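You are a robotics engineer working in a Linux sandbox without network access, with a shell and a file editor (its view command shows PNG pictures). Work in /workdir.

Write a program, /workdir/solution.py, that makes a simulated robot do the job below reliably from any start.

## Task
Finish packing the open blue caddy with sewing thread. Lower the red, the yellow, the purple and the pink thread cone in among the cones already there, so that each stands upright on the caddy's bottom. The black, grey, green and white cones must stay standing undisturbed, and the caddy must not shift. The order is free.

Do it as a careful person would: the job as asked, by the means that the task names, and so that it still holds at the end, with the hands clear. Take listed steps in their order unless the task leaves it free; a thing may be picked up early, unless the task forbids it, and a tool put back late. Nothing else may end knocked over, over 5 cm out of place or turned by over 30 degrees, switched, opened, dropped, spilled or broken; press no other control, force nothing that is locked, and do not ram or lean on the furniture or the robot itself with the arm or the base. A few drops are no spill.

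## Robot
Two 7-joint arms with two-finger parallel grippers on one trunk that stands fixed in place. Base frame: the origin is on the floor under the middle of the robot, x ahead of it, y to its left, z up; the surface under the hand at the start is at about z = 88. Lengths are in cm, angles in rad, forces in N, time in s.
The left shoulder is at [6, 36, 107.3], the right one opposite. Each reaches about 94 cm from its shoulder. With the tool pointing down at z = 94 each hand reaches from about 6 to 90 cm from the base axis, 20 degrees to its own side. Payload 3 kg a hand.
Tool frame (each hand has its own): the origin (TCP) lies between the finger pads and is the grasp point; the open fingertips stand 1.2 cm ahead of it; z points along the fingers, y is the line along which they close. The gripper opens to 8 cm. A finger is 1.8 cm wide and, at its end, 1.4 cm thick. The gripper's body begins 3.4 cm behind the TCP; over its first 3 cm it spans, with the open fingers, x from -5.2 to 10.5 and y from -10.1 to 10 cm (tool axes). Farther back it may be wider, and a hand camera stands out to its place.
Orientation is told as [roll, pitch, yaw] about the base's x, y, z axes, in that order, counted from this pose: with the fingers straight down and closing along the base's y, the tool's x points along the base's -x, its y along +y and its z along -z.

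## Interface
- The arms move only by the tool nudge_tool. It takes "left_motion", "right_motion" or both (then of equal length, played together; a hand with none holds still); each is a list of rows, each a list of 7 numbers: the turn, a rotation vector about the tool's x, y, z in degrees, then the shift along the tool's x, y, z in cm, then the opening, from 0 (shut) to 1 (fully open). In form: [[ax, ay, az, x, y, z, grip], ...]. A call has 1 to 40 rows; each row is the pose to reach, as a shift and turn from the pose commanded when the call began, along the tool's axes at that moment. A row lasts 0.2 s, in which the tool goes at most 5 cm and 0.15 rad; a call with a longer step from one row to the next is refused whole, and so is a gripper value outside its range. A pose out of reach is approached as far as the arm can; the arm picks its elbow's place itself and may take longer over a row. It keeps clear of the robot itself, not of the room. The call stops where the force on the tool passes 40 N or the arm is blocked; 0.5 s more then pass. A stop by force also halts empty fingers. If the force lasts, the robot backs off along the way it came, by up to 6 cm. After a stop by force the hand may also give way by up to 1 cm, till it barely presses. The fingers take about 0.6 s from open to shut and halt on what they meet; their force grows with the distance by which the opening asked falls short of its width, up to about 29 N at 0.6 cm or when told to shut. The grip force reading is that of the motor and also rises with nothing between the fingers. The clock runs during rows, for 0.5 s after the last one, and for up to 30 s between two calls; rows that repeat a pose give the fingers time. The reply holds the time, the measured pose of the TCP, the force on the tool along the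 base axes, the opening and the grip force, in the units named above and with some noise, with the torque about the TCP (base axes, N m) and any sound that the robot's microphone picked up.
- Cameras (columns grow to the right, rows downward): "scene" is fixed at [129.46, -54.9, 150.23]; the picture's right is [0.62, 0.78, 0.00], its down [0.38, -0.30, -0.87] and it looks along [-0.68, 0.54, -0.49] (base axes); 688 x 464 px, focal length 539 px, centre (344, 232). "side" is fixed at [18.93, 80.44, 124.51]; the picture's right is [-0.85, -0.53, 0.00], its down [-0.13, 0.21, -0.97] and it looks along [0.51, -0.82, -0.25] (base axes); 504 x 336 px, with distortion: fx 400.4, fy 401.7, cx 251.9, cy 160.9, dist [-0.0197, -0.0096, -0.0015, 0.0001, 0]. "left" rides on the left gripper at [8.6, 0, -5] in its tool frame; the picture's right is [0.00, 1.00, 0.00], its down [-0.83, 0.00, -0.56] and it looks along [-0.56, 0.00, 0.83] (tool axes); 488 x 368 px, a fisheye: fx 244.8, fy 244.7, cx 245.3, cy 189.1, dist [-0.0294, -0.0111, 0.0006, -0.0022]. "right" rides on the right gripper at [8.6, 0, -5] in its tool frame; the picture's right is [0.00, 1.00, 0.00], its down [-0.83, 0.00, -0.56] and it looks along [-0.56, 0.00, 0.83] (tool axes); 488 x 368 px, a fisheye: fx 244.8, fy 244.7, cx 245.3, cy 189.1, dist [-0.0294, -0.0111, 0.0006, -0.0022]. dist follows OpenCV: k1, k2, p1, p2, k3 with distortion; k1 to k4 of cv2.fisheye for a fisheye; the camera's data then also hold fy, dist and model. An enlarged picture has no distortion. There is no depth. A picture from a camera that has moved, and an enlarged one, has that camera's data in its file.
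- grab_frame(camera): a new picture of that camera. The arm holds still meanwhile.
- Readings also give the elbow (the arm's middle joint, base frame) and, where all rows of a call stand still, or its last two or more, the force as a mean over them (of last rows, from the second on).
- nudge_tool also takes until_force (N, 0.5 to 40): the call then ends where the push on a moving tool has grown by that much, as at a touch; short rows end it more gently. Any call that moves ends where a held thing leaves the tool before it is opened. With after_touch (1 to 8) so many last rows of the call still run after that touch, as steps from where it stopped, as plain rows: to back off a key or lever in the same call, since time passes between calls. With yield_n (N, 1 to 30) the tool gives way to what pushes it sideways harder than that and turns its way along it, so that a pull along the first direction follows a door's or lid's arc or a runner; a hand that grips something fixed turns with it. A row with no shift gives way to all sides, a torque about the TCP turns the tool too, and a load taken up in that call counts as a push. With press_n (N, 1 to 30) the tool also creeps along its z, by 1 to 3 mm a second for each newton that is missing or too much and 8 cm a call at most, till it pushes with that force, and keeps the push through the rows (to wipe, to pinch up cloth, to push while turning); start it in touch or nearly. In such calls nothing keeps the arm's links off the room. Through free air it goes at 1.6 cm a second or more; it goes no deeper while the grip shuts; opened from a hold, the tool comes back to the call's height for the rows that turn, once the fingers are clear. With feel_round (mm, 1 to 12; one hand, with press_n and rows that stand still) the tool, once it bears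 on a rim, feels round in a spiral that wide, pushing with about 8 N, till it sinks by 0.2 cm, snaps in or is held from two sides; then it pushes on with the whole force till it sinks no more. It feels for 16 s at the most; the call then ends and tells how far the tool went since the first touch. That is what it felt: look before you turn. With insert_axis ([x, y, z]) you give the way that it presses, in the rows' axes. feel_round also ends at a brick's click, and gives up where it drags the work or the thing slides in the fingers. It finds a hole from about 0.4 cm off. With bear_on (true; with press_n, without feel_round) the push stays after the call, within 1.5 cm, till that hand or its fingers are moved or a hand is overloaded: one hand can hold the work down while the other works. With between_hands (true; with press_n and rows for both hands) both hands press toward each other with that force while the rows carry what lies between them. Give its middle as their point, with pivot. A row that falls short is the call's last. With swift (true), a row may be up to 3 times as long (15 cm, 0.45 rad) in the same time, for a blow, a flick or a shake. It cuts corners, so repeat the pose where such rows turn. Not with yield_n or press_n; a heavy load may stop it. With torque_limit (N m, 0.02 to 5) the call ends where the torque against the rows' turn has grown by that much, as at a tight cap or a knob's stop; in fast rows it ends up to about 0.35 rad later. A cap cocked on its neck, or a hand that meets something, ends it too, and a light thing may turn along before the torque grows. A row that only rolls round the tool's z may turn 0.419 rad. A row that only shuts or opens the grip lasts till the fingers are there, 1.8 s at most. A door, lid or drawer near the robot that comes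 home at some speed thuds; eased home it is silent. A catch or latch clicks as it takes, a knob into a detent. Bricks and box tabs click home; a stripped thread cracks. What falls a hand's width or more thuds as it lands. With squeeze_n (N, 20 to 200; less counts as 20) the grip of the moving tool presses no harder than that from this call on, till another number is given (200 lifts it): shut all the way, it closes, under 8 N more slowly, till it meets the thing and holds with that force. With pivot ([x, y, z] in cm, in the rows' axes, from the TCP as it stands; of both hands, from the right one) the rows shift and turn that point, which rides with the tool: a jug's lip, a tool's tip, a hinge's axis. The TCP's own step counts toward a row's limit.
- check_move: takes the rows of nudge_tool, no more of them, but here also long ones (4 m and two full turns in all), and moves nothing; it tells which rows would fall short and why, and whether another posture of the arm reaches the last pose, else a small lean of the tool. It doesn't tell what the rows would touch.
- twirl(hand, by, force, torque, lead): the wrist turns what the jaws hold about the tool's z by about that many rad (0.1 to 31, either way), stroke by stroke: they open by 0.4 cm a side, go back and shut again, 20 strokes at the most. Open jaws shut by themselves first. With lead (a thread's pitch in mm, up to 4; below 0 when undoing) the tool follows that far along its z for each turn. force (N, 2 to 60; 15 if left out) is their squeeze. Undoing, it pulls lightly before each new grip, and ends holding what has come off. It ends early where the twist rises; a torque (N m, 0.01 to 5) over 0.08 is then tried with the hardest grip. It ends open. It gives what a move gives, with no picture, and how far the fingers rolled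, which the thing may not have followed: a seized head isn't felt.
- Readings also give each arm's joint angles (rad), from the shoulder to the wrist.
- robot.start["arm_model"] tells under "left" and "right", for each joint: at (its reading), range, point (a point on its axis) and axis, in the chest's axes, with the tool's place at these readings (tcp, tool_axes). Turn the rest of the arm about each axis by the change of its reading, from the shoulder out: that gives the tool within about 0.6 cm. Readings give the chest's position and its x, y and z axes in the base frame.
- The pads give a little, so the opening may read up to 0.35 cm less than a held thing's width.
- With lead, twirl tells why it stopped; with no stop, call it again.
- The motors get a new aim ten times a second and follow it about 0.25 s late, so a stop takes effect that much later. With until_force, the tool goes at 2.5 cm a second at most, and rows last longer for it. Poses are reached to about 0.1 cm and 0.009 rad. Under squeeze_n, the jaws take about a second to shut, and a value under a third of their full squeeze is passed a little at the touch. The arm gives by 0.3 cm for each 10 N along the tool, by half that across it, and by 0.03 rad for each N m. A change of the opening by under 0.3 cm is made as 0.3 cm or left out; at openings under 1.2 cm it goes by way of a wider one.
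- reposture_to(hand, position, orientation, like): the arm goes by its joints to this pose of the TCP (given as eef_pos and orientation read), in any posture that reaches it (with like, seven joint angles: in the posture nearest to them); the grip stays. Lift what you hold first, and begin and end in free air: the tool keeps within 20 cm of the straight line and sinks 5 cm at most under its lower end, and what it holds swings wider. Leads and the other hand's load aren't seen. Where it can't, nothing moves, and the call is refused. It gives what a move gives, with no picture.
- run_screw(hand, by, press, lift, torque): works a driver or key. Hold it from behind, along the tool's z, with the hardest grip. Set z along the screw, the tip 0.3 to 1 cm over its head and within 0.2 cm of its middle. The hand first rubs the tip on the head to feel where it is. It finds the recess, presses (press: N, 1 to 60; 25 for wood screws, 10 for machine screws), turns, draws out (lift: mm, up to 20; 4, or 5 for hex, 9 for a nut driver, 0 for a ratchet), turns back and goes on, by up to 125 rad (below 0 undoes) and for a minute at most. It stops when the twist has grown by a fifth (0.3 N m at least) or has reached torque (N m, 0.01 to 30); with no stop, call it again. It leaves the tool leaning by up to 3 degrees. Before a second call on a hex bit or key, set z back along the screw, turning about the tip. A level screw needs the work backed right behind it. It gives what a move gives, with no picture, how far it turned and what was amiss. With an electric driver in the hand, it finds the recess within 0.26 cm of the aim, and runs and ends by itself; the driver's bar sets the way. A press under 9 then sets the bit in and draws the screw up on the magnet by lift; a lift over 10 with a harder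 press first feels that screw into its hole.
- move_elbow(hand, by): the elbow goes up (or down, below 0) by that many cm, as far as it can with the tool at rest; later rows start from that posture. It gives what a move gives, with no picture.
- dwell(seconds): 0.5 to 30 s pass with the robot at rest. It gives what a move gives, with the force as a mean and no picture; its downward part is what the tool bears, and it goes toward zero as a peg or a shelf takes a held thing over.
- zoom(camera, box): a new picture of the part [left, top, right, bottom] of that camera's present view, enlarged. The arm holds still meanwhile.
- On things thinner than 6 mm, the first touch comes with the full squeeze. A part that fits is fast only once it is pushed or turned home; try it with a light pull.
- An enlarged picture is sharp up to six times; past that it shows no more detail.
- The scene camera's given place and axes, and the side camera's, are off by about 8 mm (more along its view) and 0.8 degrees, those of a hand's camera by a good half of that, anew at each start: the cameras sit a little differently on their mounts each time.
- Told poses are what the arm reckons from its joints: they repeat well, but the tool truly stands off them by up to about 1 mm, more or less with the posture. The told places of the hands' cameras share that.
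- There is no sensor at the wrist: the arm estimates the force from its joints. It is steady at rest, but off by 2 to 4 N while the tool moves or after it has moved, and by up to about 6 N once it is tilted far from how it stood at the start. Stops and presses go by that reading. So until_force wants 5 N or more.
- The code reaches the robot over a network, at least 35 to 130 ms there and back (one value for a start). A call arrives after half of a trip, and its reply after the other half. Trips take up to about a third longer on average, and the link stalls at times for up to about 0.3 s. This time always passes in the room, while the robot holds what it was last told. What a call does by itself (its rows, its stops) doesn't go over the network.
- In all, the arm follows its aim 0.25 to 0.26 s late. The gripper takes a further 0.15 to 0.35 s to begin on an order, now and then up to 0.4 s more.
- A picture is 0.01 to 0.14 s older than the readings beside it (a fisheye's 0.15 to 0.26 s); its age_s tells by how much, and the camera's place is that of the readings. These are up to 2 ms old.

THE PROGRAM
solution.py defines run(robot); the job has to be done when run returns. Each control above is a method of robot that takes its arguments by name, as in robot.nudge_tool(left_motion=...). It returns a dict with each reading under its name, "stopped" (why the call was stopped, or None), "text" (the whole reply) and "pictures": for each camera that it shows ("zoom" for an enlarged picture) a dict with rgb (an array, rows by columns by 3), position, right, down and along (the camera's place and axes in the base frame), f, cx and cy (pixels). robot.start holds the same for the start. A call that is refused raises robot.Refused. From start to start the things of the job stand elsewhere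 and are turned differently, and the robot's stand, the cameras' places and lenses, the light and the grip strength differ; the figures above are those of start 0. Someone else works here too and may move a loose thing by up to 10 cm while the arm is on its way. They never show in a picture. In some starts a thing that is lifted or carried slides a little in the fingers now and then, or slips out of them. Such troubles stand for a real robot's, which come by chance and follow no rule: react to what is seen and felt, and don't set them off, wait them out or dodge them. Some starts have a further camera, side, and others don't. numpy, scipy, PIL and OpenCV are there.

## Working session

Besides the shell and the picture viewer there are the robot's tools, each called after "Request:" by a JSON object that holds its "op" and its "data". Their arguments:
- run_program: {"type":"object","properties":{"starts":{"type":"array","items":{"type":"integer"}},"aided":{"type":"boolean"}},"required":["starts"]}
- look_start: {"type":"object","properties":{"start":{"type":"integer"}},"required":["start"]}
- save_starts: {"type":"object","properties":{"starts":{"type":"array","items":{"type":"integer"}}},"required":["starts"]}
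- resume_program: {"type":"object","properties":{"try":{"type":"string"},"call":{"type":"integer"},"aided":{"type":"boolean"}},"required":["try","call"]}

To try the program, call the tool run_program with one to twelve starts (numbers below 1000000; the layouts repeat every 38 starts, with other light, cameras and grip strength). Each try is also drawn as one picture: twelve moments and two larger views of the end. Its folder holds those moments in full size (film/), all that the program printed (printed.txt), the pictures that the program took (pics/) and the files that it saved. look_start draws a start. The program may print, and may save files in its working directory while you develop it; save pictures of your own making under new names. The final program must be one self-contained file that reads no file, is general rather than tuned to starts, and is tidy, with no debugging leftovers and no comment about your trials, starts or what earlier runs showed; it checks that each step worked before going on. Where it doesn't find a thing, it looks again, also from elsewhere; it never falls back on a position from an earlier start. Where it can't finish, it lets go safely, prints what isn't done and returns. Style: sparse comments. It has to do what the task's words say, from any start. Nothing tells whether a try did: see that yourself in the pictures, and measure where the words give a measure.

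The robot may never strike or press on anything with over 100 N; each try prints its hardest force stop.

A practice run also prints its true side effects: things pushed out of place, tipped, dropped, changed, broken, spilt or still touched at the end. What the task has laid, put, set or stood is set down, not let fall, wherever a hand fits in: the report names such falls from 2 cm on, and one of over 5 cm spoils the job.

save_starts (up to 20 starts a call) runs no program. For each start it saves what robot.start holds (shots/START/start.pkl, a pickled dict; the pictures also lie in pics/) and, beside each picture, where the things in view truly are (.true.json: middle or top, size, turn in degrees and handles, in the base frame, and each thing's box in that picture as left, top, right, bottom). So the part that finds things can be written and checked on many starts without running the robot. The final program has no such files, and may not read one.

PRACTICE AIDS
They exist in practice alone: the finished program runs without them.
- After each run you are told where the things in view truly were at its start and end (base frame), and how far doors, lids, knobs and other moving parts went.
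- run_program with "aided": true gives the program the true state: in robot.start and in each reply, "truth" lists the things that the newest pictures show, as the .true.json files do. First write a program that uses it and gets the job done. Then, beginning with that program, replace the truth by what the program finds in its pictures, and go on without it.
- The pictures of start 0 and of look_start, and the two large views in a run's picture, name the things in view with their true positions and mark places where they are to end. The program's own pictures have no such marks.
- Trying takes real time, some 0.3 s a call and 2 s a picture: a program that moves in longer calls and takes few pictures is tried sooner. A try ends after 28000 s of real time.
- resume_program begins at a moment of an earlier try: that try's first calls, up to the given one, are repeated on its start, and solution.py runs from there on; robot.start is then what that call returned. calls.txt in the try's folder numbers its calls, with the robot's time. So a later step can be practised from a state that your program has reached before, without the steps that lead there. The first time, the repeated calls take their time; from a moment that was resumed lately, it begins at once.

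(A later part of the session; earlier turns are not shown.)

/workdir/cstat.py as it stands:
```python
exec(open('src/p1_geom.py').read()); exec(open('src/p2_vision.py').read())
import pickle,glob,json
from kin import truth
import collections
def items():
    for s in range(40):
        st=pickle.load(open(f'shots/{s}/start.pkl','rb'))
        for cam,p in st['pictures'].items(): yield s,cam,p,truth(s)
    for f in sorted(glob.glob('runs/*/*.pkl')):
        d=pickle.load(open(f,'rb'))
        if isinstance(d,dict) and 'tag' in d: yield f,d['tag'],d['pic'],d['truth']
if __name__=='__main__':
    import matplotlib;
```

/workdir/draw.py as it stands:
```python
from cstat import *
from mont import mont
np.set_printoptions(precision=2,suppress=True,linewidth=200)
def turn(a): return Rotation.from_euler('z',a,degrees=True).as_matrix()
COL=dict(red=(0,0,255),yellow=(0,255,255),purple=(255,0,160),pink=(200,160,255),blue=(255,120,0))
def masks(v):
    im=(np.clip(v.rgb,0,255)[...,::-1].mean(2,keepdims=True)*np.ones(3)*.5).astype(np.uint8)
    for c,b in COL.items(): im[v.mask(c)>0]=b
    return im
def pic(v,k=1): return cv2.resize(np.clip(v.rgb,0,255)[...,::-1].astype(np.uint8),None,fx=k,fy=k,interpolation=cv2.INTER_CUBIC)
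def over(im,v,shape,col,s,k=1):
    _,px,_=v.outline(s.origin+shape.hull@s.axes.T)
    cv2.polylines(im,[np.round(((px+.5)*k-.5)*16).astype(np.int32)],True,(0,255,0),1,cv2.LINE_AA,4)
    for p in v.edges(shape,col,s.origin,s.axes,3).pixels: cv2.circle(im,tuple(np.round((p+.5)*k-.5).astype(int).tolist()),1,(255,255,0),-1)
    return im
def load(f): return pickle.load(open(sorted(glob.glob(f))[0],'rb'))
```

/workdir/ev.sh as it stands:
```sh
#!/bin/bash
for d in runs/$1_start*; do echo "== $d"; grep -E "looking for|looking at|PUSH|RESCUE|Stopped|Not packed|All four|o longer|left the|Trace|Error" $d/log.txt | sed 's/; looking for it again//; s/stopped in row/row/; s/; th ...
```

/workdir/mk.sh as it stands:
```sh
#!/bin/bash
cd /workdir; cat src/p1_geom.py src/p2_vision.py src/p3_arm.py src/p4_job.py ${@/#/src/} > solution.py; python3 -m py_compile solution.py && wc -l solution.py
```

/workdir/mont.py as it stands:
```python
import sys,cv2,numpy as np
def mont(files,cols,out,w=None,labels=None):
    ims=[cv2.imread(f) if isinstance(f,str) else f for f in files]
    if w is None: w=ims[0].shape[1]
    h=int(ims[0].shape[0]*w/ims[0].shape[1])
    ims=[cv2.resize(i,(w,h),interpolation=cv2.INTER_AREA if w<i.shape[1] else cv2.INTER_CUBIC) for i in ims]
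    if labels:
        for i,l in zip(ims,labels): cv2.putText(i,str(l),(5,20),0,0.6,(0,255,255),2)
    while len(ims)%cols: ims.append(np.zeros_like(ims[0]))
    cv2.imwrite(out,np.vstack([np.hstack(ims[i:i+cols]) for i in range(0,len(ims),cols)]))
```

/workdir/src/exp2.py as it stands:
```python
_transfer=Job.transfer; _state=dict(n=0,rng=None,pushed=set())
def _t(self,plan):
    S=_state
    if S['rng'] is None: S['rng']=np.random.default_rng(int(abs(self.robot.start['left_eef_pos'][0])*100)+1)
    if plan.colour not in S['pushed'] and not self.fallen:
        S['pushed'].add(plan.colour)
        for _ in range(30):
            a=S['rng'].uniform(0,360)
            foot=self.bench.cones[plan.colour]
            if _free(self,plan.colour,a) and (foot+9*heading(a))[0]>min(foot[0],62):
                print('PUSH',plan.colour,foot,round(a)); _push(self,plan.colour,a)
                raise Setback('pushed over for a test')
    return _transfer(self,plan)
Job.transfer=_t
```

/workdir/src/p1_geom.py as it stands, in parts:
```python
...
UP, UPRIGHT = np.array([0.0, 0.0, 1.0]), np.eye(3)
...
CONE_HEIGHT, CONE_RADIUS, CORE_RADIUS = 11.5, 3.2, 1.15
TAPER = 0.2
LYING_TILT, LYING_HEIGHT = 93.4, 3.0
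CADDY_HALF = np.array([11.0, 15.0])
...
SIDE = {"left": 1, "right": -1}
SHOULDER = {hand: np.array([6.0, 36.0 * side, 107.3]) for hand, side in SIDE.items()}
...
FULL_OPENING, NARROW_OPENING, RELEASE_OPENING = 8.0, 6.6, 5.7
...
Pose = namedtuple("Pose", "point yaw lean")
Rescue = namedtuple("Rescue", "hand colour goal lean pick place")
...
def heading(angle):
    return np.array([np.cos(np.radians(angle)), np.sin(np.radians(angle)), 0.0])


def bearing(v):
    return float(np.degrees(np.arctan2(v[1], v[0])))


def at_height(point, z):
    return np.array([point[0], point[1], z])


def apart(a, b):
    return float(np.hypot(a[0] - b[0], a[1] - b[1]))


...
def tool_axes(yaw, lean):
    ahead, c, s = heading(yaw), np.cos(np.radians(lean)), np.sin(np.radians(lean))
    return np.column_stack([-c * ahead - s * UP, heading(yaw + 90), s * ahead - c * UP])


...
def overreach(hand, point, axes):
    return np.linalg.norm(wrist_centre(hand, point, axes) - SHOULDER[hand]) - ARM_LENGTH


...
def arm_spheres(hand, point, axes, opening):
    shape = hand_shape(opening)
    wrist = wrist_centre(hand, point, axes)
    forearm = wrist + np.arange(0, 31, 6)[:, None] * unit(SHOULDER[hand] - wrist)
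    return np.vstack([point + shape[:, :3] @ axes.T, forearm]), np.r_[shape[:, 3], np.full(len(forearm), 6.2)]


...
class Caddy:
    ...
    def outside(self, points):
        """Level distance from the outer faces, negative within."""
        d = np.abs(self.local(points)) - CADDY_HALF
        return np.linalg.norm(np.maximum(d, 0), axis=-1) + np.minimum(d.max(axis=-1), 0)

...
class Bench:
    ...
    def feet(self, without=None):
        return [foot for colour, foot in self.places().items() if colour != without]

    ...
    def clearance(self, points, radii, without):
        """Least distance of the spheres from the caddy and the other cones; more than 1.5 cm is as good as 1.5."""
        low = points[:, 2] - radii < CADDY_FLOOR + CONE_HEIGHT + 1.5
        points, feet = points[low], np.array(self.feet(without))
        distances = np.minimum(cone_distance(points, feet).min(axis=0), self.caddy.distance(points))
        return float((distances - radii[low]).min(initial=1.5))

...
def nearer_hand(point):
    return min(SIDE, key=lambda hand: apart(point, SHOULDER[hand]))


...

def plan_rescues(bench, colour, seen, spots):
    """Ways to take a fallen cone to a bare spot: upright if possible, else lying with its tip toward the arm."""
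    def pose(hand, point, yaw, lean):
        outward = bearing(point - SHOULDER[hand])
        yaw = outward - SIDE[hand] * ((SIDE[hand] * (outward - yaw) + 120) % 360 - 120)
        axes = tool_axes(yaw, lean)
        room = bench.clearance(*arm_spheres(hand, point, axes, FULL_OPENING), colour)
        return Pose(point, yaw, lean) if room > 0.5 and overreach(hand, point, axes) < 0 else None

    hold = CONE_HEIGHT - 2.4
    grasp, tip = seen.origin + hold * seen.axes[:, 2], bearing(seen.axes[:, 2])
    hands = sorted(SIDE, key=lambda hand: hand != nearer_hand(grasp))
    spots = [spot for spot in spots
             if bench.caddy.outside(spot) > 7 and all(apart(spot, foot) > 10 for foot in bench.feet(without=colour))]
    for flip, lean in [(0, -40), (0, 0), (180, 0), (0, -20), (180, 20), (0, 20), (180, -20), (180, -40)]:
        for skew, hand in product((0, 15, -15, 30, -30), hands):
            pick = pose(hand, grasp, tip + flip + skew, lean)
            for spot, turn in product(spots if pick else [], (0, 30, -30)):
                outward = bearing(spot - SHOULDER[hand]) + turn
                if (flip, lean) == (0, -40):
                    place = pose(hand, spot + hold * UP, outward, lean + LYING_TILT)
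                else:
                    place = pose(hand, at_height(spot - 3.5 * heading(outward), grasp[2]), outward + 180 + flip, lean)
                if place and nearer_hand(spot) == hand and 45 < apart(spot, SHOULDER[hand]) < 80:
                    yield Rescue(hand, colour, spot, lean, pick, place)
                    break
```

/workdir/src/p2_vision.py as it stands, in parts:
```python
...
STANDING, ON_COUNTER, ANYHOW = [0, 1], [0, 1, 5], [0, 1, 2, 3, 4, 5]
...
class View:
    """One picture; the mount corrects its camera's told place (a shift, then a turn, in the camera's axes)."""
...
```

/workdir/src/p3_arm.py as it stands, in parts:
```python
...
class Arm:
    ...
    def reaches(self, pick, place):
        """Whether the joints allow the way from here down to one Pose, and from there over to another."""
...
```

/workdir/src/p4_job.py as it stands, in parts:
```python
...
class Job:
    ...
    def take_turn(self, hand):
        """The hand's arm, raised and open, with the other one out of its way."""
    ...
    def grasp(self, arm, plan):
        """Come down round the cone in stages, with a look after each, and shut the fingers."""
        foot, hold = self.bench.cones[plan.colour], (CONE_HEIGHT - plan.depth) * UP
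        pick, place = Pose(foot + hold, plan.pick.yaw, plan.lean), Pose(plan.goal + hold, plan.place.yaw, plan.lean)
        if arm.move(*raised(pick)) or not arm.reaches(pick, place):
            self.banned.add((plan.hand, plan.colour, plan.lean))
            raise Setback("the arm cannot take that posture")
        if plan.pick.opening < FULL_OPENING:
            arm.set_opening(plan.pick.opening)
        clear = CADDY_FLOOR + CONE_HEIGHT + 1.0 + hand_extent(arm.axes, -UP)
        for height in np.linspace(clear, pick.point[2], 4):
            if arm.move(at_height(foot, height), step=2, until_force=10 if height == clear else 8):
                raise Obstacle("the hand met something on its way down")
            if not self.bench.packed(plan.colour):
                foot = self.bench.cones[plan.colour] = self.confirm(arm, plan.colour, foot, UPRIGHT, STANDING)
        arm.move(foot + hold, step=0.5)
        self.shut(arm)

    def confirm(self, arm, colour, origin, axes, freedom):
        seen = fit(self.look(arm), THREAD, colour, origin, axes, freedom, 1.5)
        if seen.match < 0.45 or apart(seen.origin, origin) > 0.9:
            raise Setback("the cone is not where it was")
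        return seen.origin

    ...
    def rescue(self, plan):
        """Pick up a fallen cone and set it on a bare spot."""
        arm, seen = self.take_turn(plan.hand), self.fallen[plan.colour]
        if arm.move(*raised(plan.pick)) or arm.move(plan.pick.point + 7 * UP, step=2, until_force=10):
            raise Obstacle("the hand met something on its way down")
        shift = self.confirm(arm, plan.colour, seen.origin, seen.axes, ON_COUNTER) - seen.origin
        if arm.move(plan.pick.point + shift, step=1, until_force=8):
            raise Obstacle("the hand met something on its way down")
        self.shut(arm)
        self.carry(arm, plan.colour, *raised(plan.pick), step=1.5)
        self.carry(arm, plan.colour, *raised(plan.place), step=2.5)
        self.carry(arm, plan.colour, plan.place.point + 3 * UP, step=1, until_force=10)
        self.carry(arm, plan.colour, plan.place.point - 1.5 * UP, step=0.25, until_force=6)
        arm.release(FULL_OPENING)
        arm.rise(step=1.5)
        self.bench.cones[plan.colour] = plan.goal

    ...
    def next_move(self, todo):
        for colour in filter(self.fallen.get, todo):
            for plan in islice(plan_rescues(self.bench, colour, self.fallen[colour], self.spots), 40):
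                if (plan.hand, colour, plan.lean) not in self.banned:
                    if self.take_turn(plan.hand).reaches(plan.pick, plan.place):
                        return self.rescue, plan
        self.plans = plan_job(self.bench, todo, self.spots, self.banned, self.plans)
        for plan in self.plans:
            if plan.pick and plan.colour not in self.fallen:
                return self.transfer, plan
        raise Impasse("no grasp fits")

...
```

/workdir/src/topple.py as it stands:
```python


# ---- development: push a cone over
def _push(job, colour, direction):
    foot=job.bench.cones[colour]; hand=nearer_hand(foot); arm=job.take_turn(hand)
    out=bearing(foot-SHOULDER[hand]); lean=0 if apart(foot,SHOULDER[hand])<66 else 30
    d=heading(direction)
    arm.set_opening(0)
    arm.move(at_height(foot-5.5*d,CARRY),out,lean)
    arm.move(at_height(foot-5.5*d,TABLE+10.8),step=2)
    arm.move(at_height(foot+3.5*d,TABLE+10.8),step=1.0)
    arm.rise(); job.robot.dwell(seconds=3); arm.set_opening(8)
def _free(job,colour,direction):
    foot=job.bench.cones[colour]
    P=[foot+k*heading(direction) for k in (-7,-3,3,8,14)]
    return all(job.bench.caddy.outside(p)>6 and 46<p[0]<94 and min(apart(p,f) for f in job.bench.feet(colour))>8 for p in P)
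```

```bash
cd /workdir && ./ev.sh 018 170; grep -h CHECK runs/018*/log.txt | cut -c1-330 | sort | uniq -c | sort -rn | head -20; grep -B6 -A3 "passed\|40 N\|48" runs/018_start69/log.txt | grep -B6 -A3 "stopped" | cut -c1-240 | head -40
```

```text
== runs/018_start68
      1 PUSH purple [ 83.69 -37.08  88.  ] 225
      1 purple: pushed over for a test
      1 RESCUE right purple [ 81.83 -39.25  91.  ] -141 pick 219 -40 place [60.  -2.  97.1] 32 53.400000000000006
      1 PUSH pink [ 84.43 -49.71  88.  ] 102
      1 pink: pushed over for a test
      1 RESCUE right pink [ 83.11 -47.03  91.  ] 97 pick 97 -40 place [ 63.  -29.   97.1] 7 53.400000000000006
      1 pink: the cone is not where it was
      1 RESCUE right pink [ 83.92 -46.55  91.  ] 101 pick 101 0 place [ 59.53 -29.43  90.46] 187 0
      1 RESCUE right pink [ 68.49 -28.23  91.  ] -173 pick 172 -40 place [ 63.  -29.   97.1] 7 53.400000000000006
      1 PUSH red [60.25 21.03 88.  ] 286
      1 red: pushed over for a test
      1 RESCUE left red [61.17 17.2  91.  ] -71 pick -41 20 place [55.54 28.52 90.46] -189 20
      1 red: the cone is not where it was
      1 RESCUE left red [61.14 17.34 91.  ] -71 pick -41 20 place [55.53 29.46 90.46] -188 20
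      1 red: the cone is not where it was
      1 RESCUE left red [61.44 17.82 91.  ] -71 pick -41 20 place [55.53 29.46 90.46] -188 20
      1 RESCUE left red [62.51 23.83 91.  ] 141 pick -219 -40 place [59.  29.  97.1] -8 53.400000000000006
      1 PUSH yellow [76.37 27.08 88.  ] 7
      1 yellow: pushed over for a test
      1 All four cones stand in the caddy.
== runs/018_start69
      1 PUSH purple [65.87 -8.08 88.  ] 263
      1 purple: pushed over for a test
      1 RESCUE right purple [ 65.28 -11.13  91.  ] -98 pick 247 0 place [ 63.53 -28.46  90.46] 187 0
      1 RESCUE left purple [ 71.71 -24.75  91.  ] -156 pick -186 -40 place [66.  23.  97.1] -12 53.400000000000006
      1 PUSH pink [ 85.69 -29.57  88.  ] 293
      1 pink: pushed over for a test
      1 PUSH red [62.5   7.67 88.  ] 72
      1 red: pushed over for a test
      1 RESCUE left red [64.73 10.91 91.  ] 55 pick -95 0 place [62.58 23.74 90.46] -12 0
      1 RESCUE left red [69.69 18.14 91.  ] 138 pick -222 -40 place [66.  23.  97.1] -12 53.400000000000006
      1 All four cones stand in the caddy.
== runs/018_start72
      1 PUSH pink [ 89.89 -18.89  88.  ] 247
      1 pink: pushed over for a test
      1 RESCUE right pink [ 88.33 -21.63  91.  ] -114 pick 216 0 place [ 76.51 -30.28  90.46] 185 0
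      1 RESCUE right pink [ 83.81 -25.25  91.  ] -144 pick 216 0 place [ 76.51 -30.28  90.46] 185 0
      1 RESCUE right pink [ 85.71 -29.56  91.  ] -175 pick 185 0 place [ 76.51 -30.28  90.46] 185 0
      1 RESCUE right pink [ 85.71 -29.28  91.  ] -174 pick 186 0 place [ 76.51 -30.28  90.46] 185 0
      1 RESCUE right pink [ 85.63 -29.53  91.  ] -175 pick 185 0 place [ 76.51 -30.28  90.46] 185 0
      1 RESCUE right pink [ 85.71 -29.39  91.  ] -174 pick 186 0 place [ 76.51 -30.28  90.46] 185 0
      1 RESCUE right pink [ 85.7 -29.4  91. ] -174 pick 186 0 place [ 76.51 -30.28  90.46] 185 0
      1 yellow: the cone is not where it was
      1 Not packed: pink
== runs/018_start74
      1 PUSH purple [ 53.01 -26.87  88.  ] 350
      1 purple: pushed over for a test
      1 Stopped: no grasp fits
      1 Not packed: purple
     34    CHECK every row is in reach
      2    CHECK right hand would fall short: row 12, 13, 14, 15 (row 12: joint 7 at its end (1 is at the shoulder); short by 1.7 cm and 1.414 rad; another posture of the arm reaches the last pose)
      2    CHECK right hand would fall short: row 12, 13, 14, 15 (row 12: joint 7 at its end (1 is at the shoulder); short by 0.3 cm and 1.449 rad; another posture of the arm reaches the last pose)
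      1    CHECK right hand would fall short: row 3, 4, 9, 10, 13 (row 3: joint 3, 7 at its end (1 is at the shoulder); short by 0.4 cm and 0.314 rad; another posture of the arm reaches the last pose)
      1    CHECK right hand would fall short: row 3, 4, 5, 8, 9 (row 3: joint 7 at its end (1 is at the shoulder); short by 0.6 cm and 0.017 rad; another posture of the arm reaches the last pose)
      1    CHECK right hand would fall short: row 2, 3, 4, 5, 6, 7, 8, 9, 10, 11, 12, 13, 14, 15 (row 2: joint 2, 7 at its end (1 is at the shoulder); short by 4.2 cm and 1.745 rad; another posture of the arm reaches the last pose)
      1    CHECK right hand would fall short: row 2, 3, 4, 5, 6, 7, 8, 9, 10, 11 (row 2: joint 7 at its end (1 is at the shoulder); short by 4.4 cm and 1.937 rad; another posture of the arm reaches the last pose)
      1    CHECK right hand would fall short: row 2, 3, 4, 5, 6, 7, 8, 9, 10, 11 (row 2: joint 7 at its end (1 is at the shoulder); short by 4.2 cm and 1.763 rad; another posture of the arm reaches the last pose)
      1    CHECK right hand would fall short: row 2, 3, 4, 5, 6, 7, 8, 9, 10, 11 (row 2: joint 7 at its end (1 is at the shoulder); short by 3.9 cm and 1.606 rad; another posture of the arm reaches the last pose)
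      1    CHECK right hand would fall short: row 2, 3, 4, 5, 6, 7, 8, 10, 11, 12, 13, 14, 15 (row 2: joint 2, 7 at its end (1 is at the shoulder); short by 3.2 cm and 1.571 rad; another posture of the arm reaches the last pose)
      1    CHECK right hand would fall short: row 2, 3, 10, 11 (row 2: joint 7 at its end (1 is at the shoulder); short by 2.2 cm and 1.641 rad; another posture of the arm reaches the last pose)
      1    CHECK right hand would fall short: row 12, 13, 14, 15 (row 12: joint 7 at its end (1 is at the shoulder); short by 1.8 cm and 1.449 rad; another posture of the arm reaches the last pose)
      1    CHECK right hand would fall short: row 12, 13, 14, 15 (row 12: joint 7 at its end (1 is at the shoulder); short by 0.9 cm and 1.484 rad; another posture of the arm reaches the last pose)
      1    CHECK right hand would fall short: row 12, 13, 14, 15 (row 12: joint 7 at its end (1 is at the shoulder); short by 0.8 cm and 1.501 rad; another posture of the arm reaches the last pose)
      1    CHECK right hand would fall short: row 12, 13, 14, 15 (row 12: joint 7 at its end (1 is at the shoulder); short by 0.4 cm and 1.501 rad; another posture of the arm reaches the last pose)
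      1    CHECK right hand would fall short: row 12, 13, 14, 15 (row 12: joint 7 at its end (1 is at the shoulder); short by 0.4 cm and 1.466 rad; another posture of the arm reaches the last pose)
      1    CHECK right hand would fall short: row 12, 13, 14, 15 (row 12: joint 7 at its end (1 is at the shoulder); short by 0.3 cm and 1.501 rad; another posture of the arm reaches the last pose)
      1    CHECK right hand would fall short: row 12, 13, 14, 15 (row 12: joint 7 at its end (1 is at the shoulder); short by 0.3 cm and 1.466 rad; another posture of the arm reaches the last pose)
      1    CHECK right hand would fall short: row 12, 13, 14 (row 12: joint 7 at its end (1 is at the shoulder); short by 1.7 cm and 1.414 rad; another posture of the arm reaches the last pose)
      1    CHECK left hand would fall short: row 3, 4, 5, 6, 7, 8, 9, 10, 15 (row 3: the arm would meet the other arm; short by 3.2 cm and 0.122 rad; another posture of the arm reaches the last pose)
  171.7 l tcp[ 63.34 -28.37  90.39] err0.07 y-186 l-40 op8.0 f[0.4, 0.7, 0.8] rel[3.26 1.37 0.31] cone[66.6, -27.0, 90.7] tilt93 
  173.4 l tcp[ 63.31 -28.38  90.37] err0.08 y-186 l-40 op5.04 f[0.1, 1.2, -0.6] rel[3.49 1.18 0.33] cone[66.8, -27.2, 90.7] tilt93 
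  177.5 l tcp[ 63.3  -28.41 112.49] err0.11 y-186 l-40 op5.04 f[-0.2, 0.2, -2.1] rel[3.5  1.21 0.21] cone[66.8, -27.2, 112.7] tilt93 
  181.7 l tcp[ 64.63  -2.68 112.48] err0.07 y-99 l7 op5.04 f[-0.6, -0.4, -3.8] rel[-1.13  2.68 -2.18] cone[63.5, 0.0, 110.3] tilt53 
  186.0 l tcp[ 65.97  23.02 112.48] err0.04 y-12 l53 op5.04 f[1.4, 0.0, -4.2] rel[-0.37 -1.42 -3.38] cone[65.6, 21.6, 109.1] tilt28 
  191.8 l tcp[ 65.98  23.   100.14] err0.04 y-12 l53 op5.04 f[-0.2, 0.6, -2.0] rel[-0.38 -1.4  -3.34] cone[65.6, 21.6, 96.8] tilt28 
  195.0 l tcp[66.   23.02 97.84] err2.24 y-12 l53 op5.04 f[1.2, -1.0, 0.4] rel[-0.4  -1.42 -3.34] cone[65.6, 21.6, 94.5] tilt28 stopped in row 13 (left hand): the force on the tool changed by as much as was asked; the 
  196.1 l tcp[66.   23.02 97.85] err0.01 y-12 l53 op5.44 f[1.3, -1.0, 0.5] rel[-0.3  -1.52 -3.35] cone[65.7, 21.5, 94.5] tilt27 
  197.3 l tcp[65.99 23.02 97.84] err0.01 y-12 l53 op5.84 f[1.3, -1.0, 0.4] rel[-0.29 -1.62 -3.34] cone[65.7, 21.4, 94.5] tilt26 
  198.4 l tcp[65.99 23.01 97.85] err0.01 y-12 l53 op8.0 f[1.2, -1.1, 0.5] rel[-0.49 -2.31 -3.45] cone[65.5, 20.7, 94.4] tilt20 
--
PUSH pink [ 85.69 -29.57  88.  ] 293
  221.5 l tcp[ 66.03  20.51 119.66] err0.05 y-104 l-9 op8.0 f[2.1, -0.4, -1.8]  
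  225.2 l tcp[ 52.04  42.   123.99] err0.04 y-18 l12 op8.0 f[0.8, -1.1, -0.2]  
  226.6 r tcp[ 51.99 -41.98 124.06] err0.07 y18 l12 op0.0 f[-0.5, 1.1, -0.1]  
  230.2 r tcp[ 83.51 -24.44 111.47] err0.09 y5 l30 op0.0 f[-2.3, 1.6, -0.7] rel[  2.19  -5.26 -17.77] cone[85.7, -29.7, 93.7] tilt0 
  232.7 r tcp[ 83.53 -24.52 101.05] err2.25 y5 l31 op0.0 f[-3.4, -5.3, 33.4] rel[-1.33 -0.18 -7.35] cone[82.2, -24.7, 93.7] tilt0 
  234.1 r tcp[ 84.15 -24.95 101.36] err8.75 y5 l32 op0.0 f[-0.3, 1.5, -1.0] rel[-1.15  0.25 -7.66] cone[83.0, -24.7, 93.7] tilt0 stopped in row 5 (right hand): the force on the tool passed its limit at 48 N (the reading
  236.3 r tcp[ 84.3  -25.26 111.15] err0.49 y5 l32 op0.0 f[0.0, 2.0, -2.0] rel[ -1.3    0.56 -17.45] cone[83.0, -24.7, 93.7] tilt0 
  241.3 r tcp[ 84.29 -25.27 111.21] err0.33 y5 l32 op8.0 f[0.4, 2.6, -2.5] rel[ -1.29   0.57 -17.51] cone[83.0, -24.7, 93.7] tilt0 
pink: pushed over for a test; looking for it again
--
  347.0 l tcp[ 81.02  -5.13 111.45] err0.11 y-59 l30 op4.96 f[1.0, 0.9, -2.1] rel[-0.02  0.03 -3.35] cone[81.0, -5.1, 108.1] tilt0 
   look 32 hang_g
   fit hang yellow [ 81.02  -4.87 102.56] moved0.26 m0.93
   HANG [ 0.01  0.04 -8.89] 0.7
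  348.9 l tcp[ 81.03  -5.13 111.4 ] err0.13 y-59 l30 op4.96 f[-1.0, 0.0, -2.0] rel[-0.03  0.03 -3.4 ] cone[81.0, -5.1, 108.0] tilt0 
  354.8 l tcp[82.99 -6.2  99.28] err0.02 y-59 l30 op4.96 f[0.9, 0.8, -2.2] rel[ 0.01  0.   -3.38] cone[83.0, -6.2, 95.9] tilt0 
  357.6 l tcp[83.06 -6.25 97.52] err1.23 y-59 l30 op4.96 f[-0.3, 1.2, -0.7] rel[-0.06  0.05 -3.32] cone[83.0, -6.2, 94.2] tilt0 stopped in row 11 (left hand): the force on the tool changed by as much as was asked; the 
  358.7 l tcp[83.05 -6.26 97.52] err0.01 y-59 l30 op5.36 f[-0.5, 0.7, -0.6] rel[-0.05  0.06 -3.42] cone[83.0, -6.2, 94.1] tilt0 
  360.0 l tcp[83.05 -6.26 97.52] err0.01 y-59 l30 op5.66 f[-0.5, 0.8, -0.5] rel[-0.05  0.06 -3.42] cone[83.0, -6.2, 94.1] tilt0 
  363.1 l tcp[ 81.16  -5.12 111.49] err0.08 y-59 l30 op5.66 f[0.4, 1.3, -2.3] rel[  1.84  -1.08 -17.39] cone[83.0, -6.2, 94.1] tilt0 
--
   fit confirm red [64.85 10.74 91.  ] moved0.21 m0.83
  463.6 l tcp[70.01 18.21 90.51] err0.08 y-95 l0 op7.94 f[0.7, 0.0, -0.4] rel[-2.01 -3.11 -0.41] cone[68.0, 15.1, 90.1] tilt98 
  465.5 l tcp[70.03 18.23 90.77] err0.30 y-95 l0 op4.96 f[-1.1, 1.1, 2.6] rel[-1.83 -3.33 -0.57] cone[68.2, 14.9, 90.2] tilt97 
  469.6 l tcp[ 69.99  18.38 112.45] err0.07 y-95 l0 op4.96 f[2.1, 0.0, -4.0] rel[-1.89 -3.28 -0.55] cone[68.1, 15.1, 111.9] tilt97 
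  473.2 l tcp[ 62.57  23.75 112.43] err0.07 y-12 l0 op4.96 f[-0.4, 0.2, -4.2] rel[ 2.93 -2.25 -0.63] cone[65.5, 21.5, 111.8] tilt97 
  481.7 l tcp[62.55 23.73 93.44] err0.04 y-12 l0 op4.96 f[-0.7, -0.2, -2.4] rel[ 2.95 -2.13 -0.64] cone[65.5, 21.6, 92.8] tilt97 
  485.1 l tcp[62.62 23.7  90.79] err1.83 y-12 l0 op4.96 f[0.6, 0.1, -0.9] rel[ 2.98 -2.2  -0.59] cone[65.6, 21.5, 90.2] tilt97 stopped in row 14 (left hand): the force on the tool changed by as much as was asked; the 
```

```bash
cd /workdir && grep -h -B2 "fit confirm .* 91\.  \]" runs/018*/log.txt | grep -v "^--" | sed 's/err.* rel/rel/' | paste - - - | cut -c1-230; cat > t15.py <<'E'
from draw import *
fs=sorted(glob.glob('runs/018_start68/*confirm_rescue*'))
ims=[pic(View(pickle.load(open(f,'rb'))['pic'])) for f in fs][:6]
cv2.imwrite('v/a.png',np.vstack([np.hstack(ims[i:i+3]) for i in (0,3)]))
E
python3 t15.py
```

```text
  99.5 r tcp[ 74.73 -44.89  97.45] rel[ 2.37  1.99 -6.15] cone[77.1, -42.9, 91.3] tilt87 	   look 12 confirm_rescue	   fit confirm purple [ 81.96 -39.34  91.  ] moved0.16 m0.56
  277.6 r tcp[ 82.02 -38.01  97.49] rel[ 0.88 -2.79 -6.79] cone[82.9, -40.8, 90.7] tilt93 	   look 33 confirm_rescue	   fit confirm pink [ 83.83 -46.4   91.  ] moved0.96 m0.88
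  306.1 r tcp[ 82.17 -37.63  97.51] rel[ 0.73 -3.17 -6.81] cone[82.9, -40.8, 90.7] tilt93 	   look 36 confirm_rescue	   fit confirm pink [ 83.81 -46.46  91.  ] moved0.14 m0.92
  381.3 r tcp[ 59.49 -29.42  97.48] rel[ 3.41  0.52 -6.78] cone[62.9, -28.9, 90.7] tilt93 	   look 39 confirm_rescue	   fit confirm pink [ 68.6  -28.37  91.  ] moved0.18 m1.00
  630.1 l tcp[64.13  8.66 97.47] rel[-1.03  4.04 -6.87] cone[63.1, 12.7, 90.6] tilt93 	   look 67 confirm_rescue	   fit confirm red [61.2  18.29 91.  ] moved1.10 m0.59
  736.2 l tcp[64.18  8.81 97.41] rel[-1.08  3.89 -6.81] cone[63.1, 12.7, 90.6] tilt93 	   look 86 confirm_rescue	   fit confirm red [61.15 18.37 91.  ] moved1.03 m0.59
  757.1 l tcp[64.54  9.29 97.43] rel[-1.44  3.41 -6.83] cone[63.1, 12.7, 90.6] tilt93 	   look 89 confirm_rescue	   fit confirm red [61.12 18.28 91.  ] moved0.56 m0.73
  819.8 l tcp[55.33 29.39 97.39] rel[ 2.87 -1.99 -6.79] cone[58.2, 27.4, 90.6] tilt93 	   look 92 confirm_rescue	   fit confirm red [62.63 23.86 91.  ] moved0.13 m0.95
  96.3 r tcp[ 63.92 -20.11  97.45] rel[ 0.68  3.31 -6.75] cone[64.6, -16.8, 90.7] tilt93 	   look 12 confirm_rescue	   fit confirm purple [ 65.55 -11.19  91.  ] moved0.28 m0.97
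  167.9 l tcp[ 63.38 -28.38  97.34] rel[ 3.22  1.38 -6.64] cone[66.6, -27.0, 90.7] tilt93 	   look 15 confirm_rescue	   fit confirm purple [ 71.64 -24.7   91.  ] moved0.08 m1.00
  459.8 l tcp[69.98 18.38 97.45] rel[-1.98 -3.28 -7.35] cone[68.0, 15.1, 90.1] tilt98 	   look 44 confirm_rescue	   fit confirm red [64.85 10.74 91.  ] moved0.21 m0.83
  513.7 l tcp[62.93 24.23 97.45] rel[ 2.87 -2.63 -7.35] cone[65.8, 21.6, 90.1] tilt98 	   look 47 confirm_rescue	   fit confirm red [69.73 18.11 91.  ] moved0.04 m0.77
  100.7 r tcp[ 84.55 -29.92  97.45] rel[ 1.55  3.02 -6.75] cone[86.1, -26.9, 90.7] tilt93 	   look 12 confirm_rescue	   fit confirm pink [ 88.57 -21.7   91.  ] moved0.25 m0.77
  160.9 r tcp[ 76.51 -30.56  97.43] rel[ 2.69  1.96 -6.73] cone[79.2, -28.6, 90.7] tilt93 	   look 15 confirm_rescue	   fit confirm pink [ 83.76 -25.42  91.  ] moved0.17 m0.95
  221.3 r tcp[ 76.68 -30.32  97.49] rel[ 3.42  0.32 -6.79] cone[80.1, -30.0, 90.7] tilt93 	   look 18 confirm_rescue	   fit confirm pink [ 85.65 -29.68  91.  ] moved0.13 m0.96
  280.9 r tcp[ 76.74 -30.25  97.42] rel[ 3.36  0.45 -6.82] cone[80.1, -29.8, 90.6] tilt93 	   look 21 confirm_rescue	   fit confirm pink [ 85.63 -29.39  91.  ] moved0.14 m0.94
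  340.2 r tcp[ 76.71 -30.29  97.51] rel[ 3.29  0.39 -6.91] cone[80.0, -29.9, 90.6] tilt93 	   look 24 confirm_rescue	   fit confirm pink [ 85.55 -29.61  91.  ] moved0.12 m0.95
  399.6 r tcp[ 76.63 -30.32  97.44] rel[ 3.47  0.42 -6.84] cone[80.1, -29.9, 90.6] tilt93 	   look 27 confirm_rescue	   fit confirm pink [ 85.68 -29.49  91.  ] moved0.11 m0.94
  459.0 r tcp[ 76.63 -30.27  97.4 ] rel[ 3.47  0.37 -6.8 ] cone[80.1, -29.9, 90.6] tilt93 	   look 30 confirm_rescue	   fit confirm pink [ 85.67 -29.5   91.  ] moved0.10 m0.97
```

View /workdir/v/a.png

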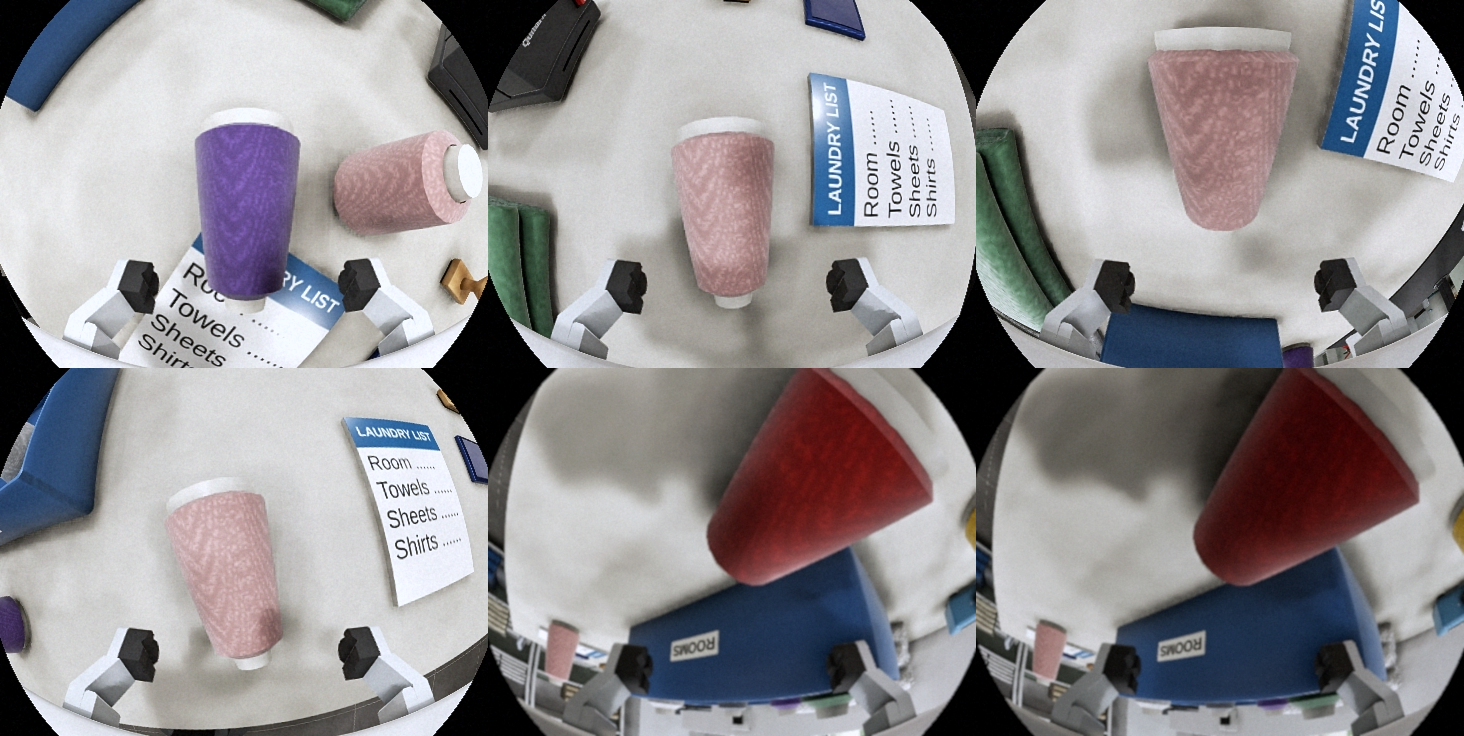

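```bash
cd /workdir && python3 - <<'E'
def sub(path,a,b):
    s=open(path).read(); assert s.count(a)==1,(path,a,s.count(a)); open(path,'w').write(s.replace(a,b))
p1,p2,p3,p4=[f'src/{n}.py' for n in ('p1_geom','p2_vision','p3_arm','p4_job')]
s=open(p1).read()
a=s.index('def plan_rescues')
s=s[:a]+'''def plan_rescues(bench, colour, seen, spots):
    """Ways to take a fallen cone to a bare spot: upright if possible, else lying with its tip toward the arm."""
    def pose(hand, point, yaw, lean):
        outward = bearing(point - SHOULDER[hand])
        yaw = outward - SIDE[hand] * ((SIDE[hand] * (outward - yaw) + 120) % 360 - 120)
        axes = tool_axes(yaw, lean)
        room = bench.clearance(*arm_spheres(hand, point, axes, FULL_OPENING), colour)
        return Pose(point, yaw, lean) if room > 0.5 and overreach(hand, point, axes) < 0 else None

    def placed(hand, spot, outward, twist, lean):
        if lean == RIGHTING_LEAN and abs(twist) <= 15:
            return pose(hand, spot + hold * UP, outward, lean + LYING_TILT)
        point = at_height(spot - 3.5 * heading(outward), grasp[2])
        return pose(hand, point, outward + 180, RIGHTING_LEAN) and pose(hand, point, outward + 180 + twist, lean)

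    hold = CONE_HEIGHT - 2.4
    grasp, tip = seen.origin + hold * seen.axes[:, 2], bearing(seen.axes[:, 2])
    hands = sorted(SIDE, key=lambda hand: hand != nearer_hand(grasp))
    spots = [spot for spot in spots if 45 < apart(spot, SHOULDER[nearer_hand(spot)]) < 80
             and bench.caddy.outside(spot) > 7 and all(apart(spot, foot) > 10 for foot in bench.feet(without=colour))]
    holds = [(0, RIGHTING_LEAN), (180, 0), (0, -10), (0, -25), (180, 20), (180, -20), (180, -40)]
    for (flip, lean), skew, hand in product(holds, (0, 15, -15, 30, -30), hands):
        pick = pose(hand, grasp, tip + flip + skew, lean)
        for spot, turn in product(spots if pick else [], (0, 30, -30)):
            place = placed(hand, spot, bearing(spot - SHOULDER[hand]) + turn, flip + skew, lean)
            if place and nearer_hand(spot) == hand:
                yield Rescue(hand, colour, spot, lean, pick, place)
'''
s=s.replace('LYING_TILT, LYING_HEIGHT = 93.4, 3.0','LYING_TILT, LYING_HEIGHT, RIGHTING_LEAN = 93.4, 3.0, -40')
open(p1,'w').write(s)
sub(p4,'''self.confirm(arm, plan.colour, foot, UPRIGHT, STANDING)''','''self.confirm(arm, plan.colour, foot, UPRIGHT, STANDING, 0.9)''')
sub(p4,'''def confirm(self, arm, colour, origin, axes, freedom):''','''def confirm(self, arm, colour, origin, axes, freedom, tolerance):''')
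sub(p4,'''apart(seen.origin, origin) > 0.9''','''apart(seen.origin, origin) > tolerance''')
sub(p4,'''seen.axes, ON_COUNTER) - seen.origin''','''seen.axes, ON_COUNTER, 1.6) - seen.origin''')
s=open(p4).read()
a=s.index('        for colour in filter(self.fallen.get'); b=s.index('        self.plans = plan_job')
s=s[:a]+'''        for colour in filter(self.fallen.get, todo):
            attempts = Counter()
            for plan in plan_rescues(self.bench, colour, self.fallen[colour], self.spots):
                attempts[plan.pick[1:]] += 1
                if attempts[plan.pick[1:]] <= 3 and (plan.hand, colour, plan.lean) not in self.banned:
                    if self.take_turn(plan.hand).reaches(plan.pick, plan.place):
                        return self.rescue, plan
'''+s[b:]
open(p4,'w').write(s)
# simpler: limit the places per pick in the planner
s=open(p1).read()
a=s.index('        for spot, turn in product(spots if pick')
s=s[:a]+'''        ways = (Rescue(hand, colour, spot, lean, pick,
                       placed(hand, spot, bearing(spot - SHOULDER[hand]) + turn, flip + skew, lean))
                for turn, spot in product((0, 30, -30), spots) if pick and nearer_hand(spot) == hand)
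        yield from islice((way for way in ways if way.place), 2)
'''
open(p1,'w').write(s)
s=open(p4).read()
a=s.index('        for colour in filter(self.fallen.get'); b=s.index('        self.plans = plan_job')
s=s[:a]+'''        for colour in filter(self.fallen.get, todo):
            for plan in plan_rescues(self.bench, colour, self.fallen[colour], self.spots):
                if (plan.hand, colour, plan.lean) in self.banned:
                    continue
                if self.take_turn(plan.hand).reaches(plan.pick, plan.place):
                    return self.rescue, plan
'''+s[b:]
open(p4,'w').write(s)
E
sed -i 's/arm.move(at_height(foot-5.5\*d,CARRY),out,lean)/arm.move(at_height(foot-7*d,CARRY),out,lean)/; s/arm.move(at_height(foot-5.5\*d,TABLE+10.8),step=2)/arm.move(at_height(foot-7*d,TABLE+10.8),step=2,until_force=8)/' src/topple.py; sed -i 's/+1)$/+2)/' src/exp2.py; ./mk.sh dev.py topple.py exp2.py
```

```text
1126 solution.py
```

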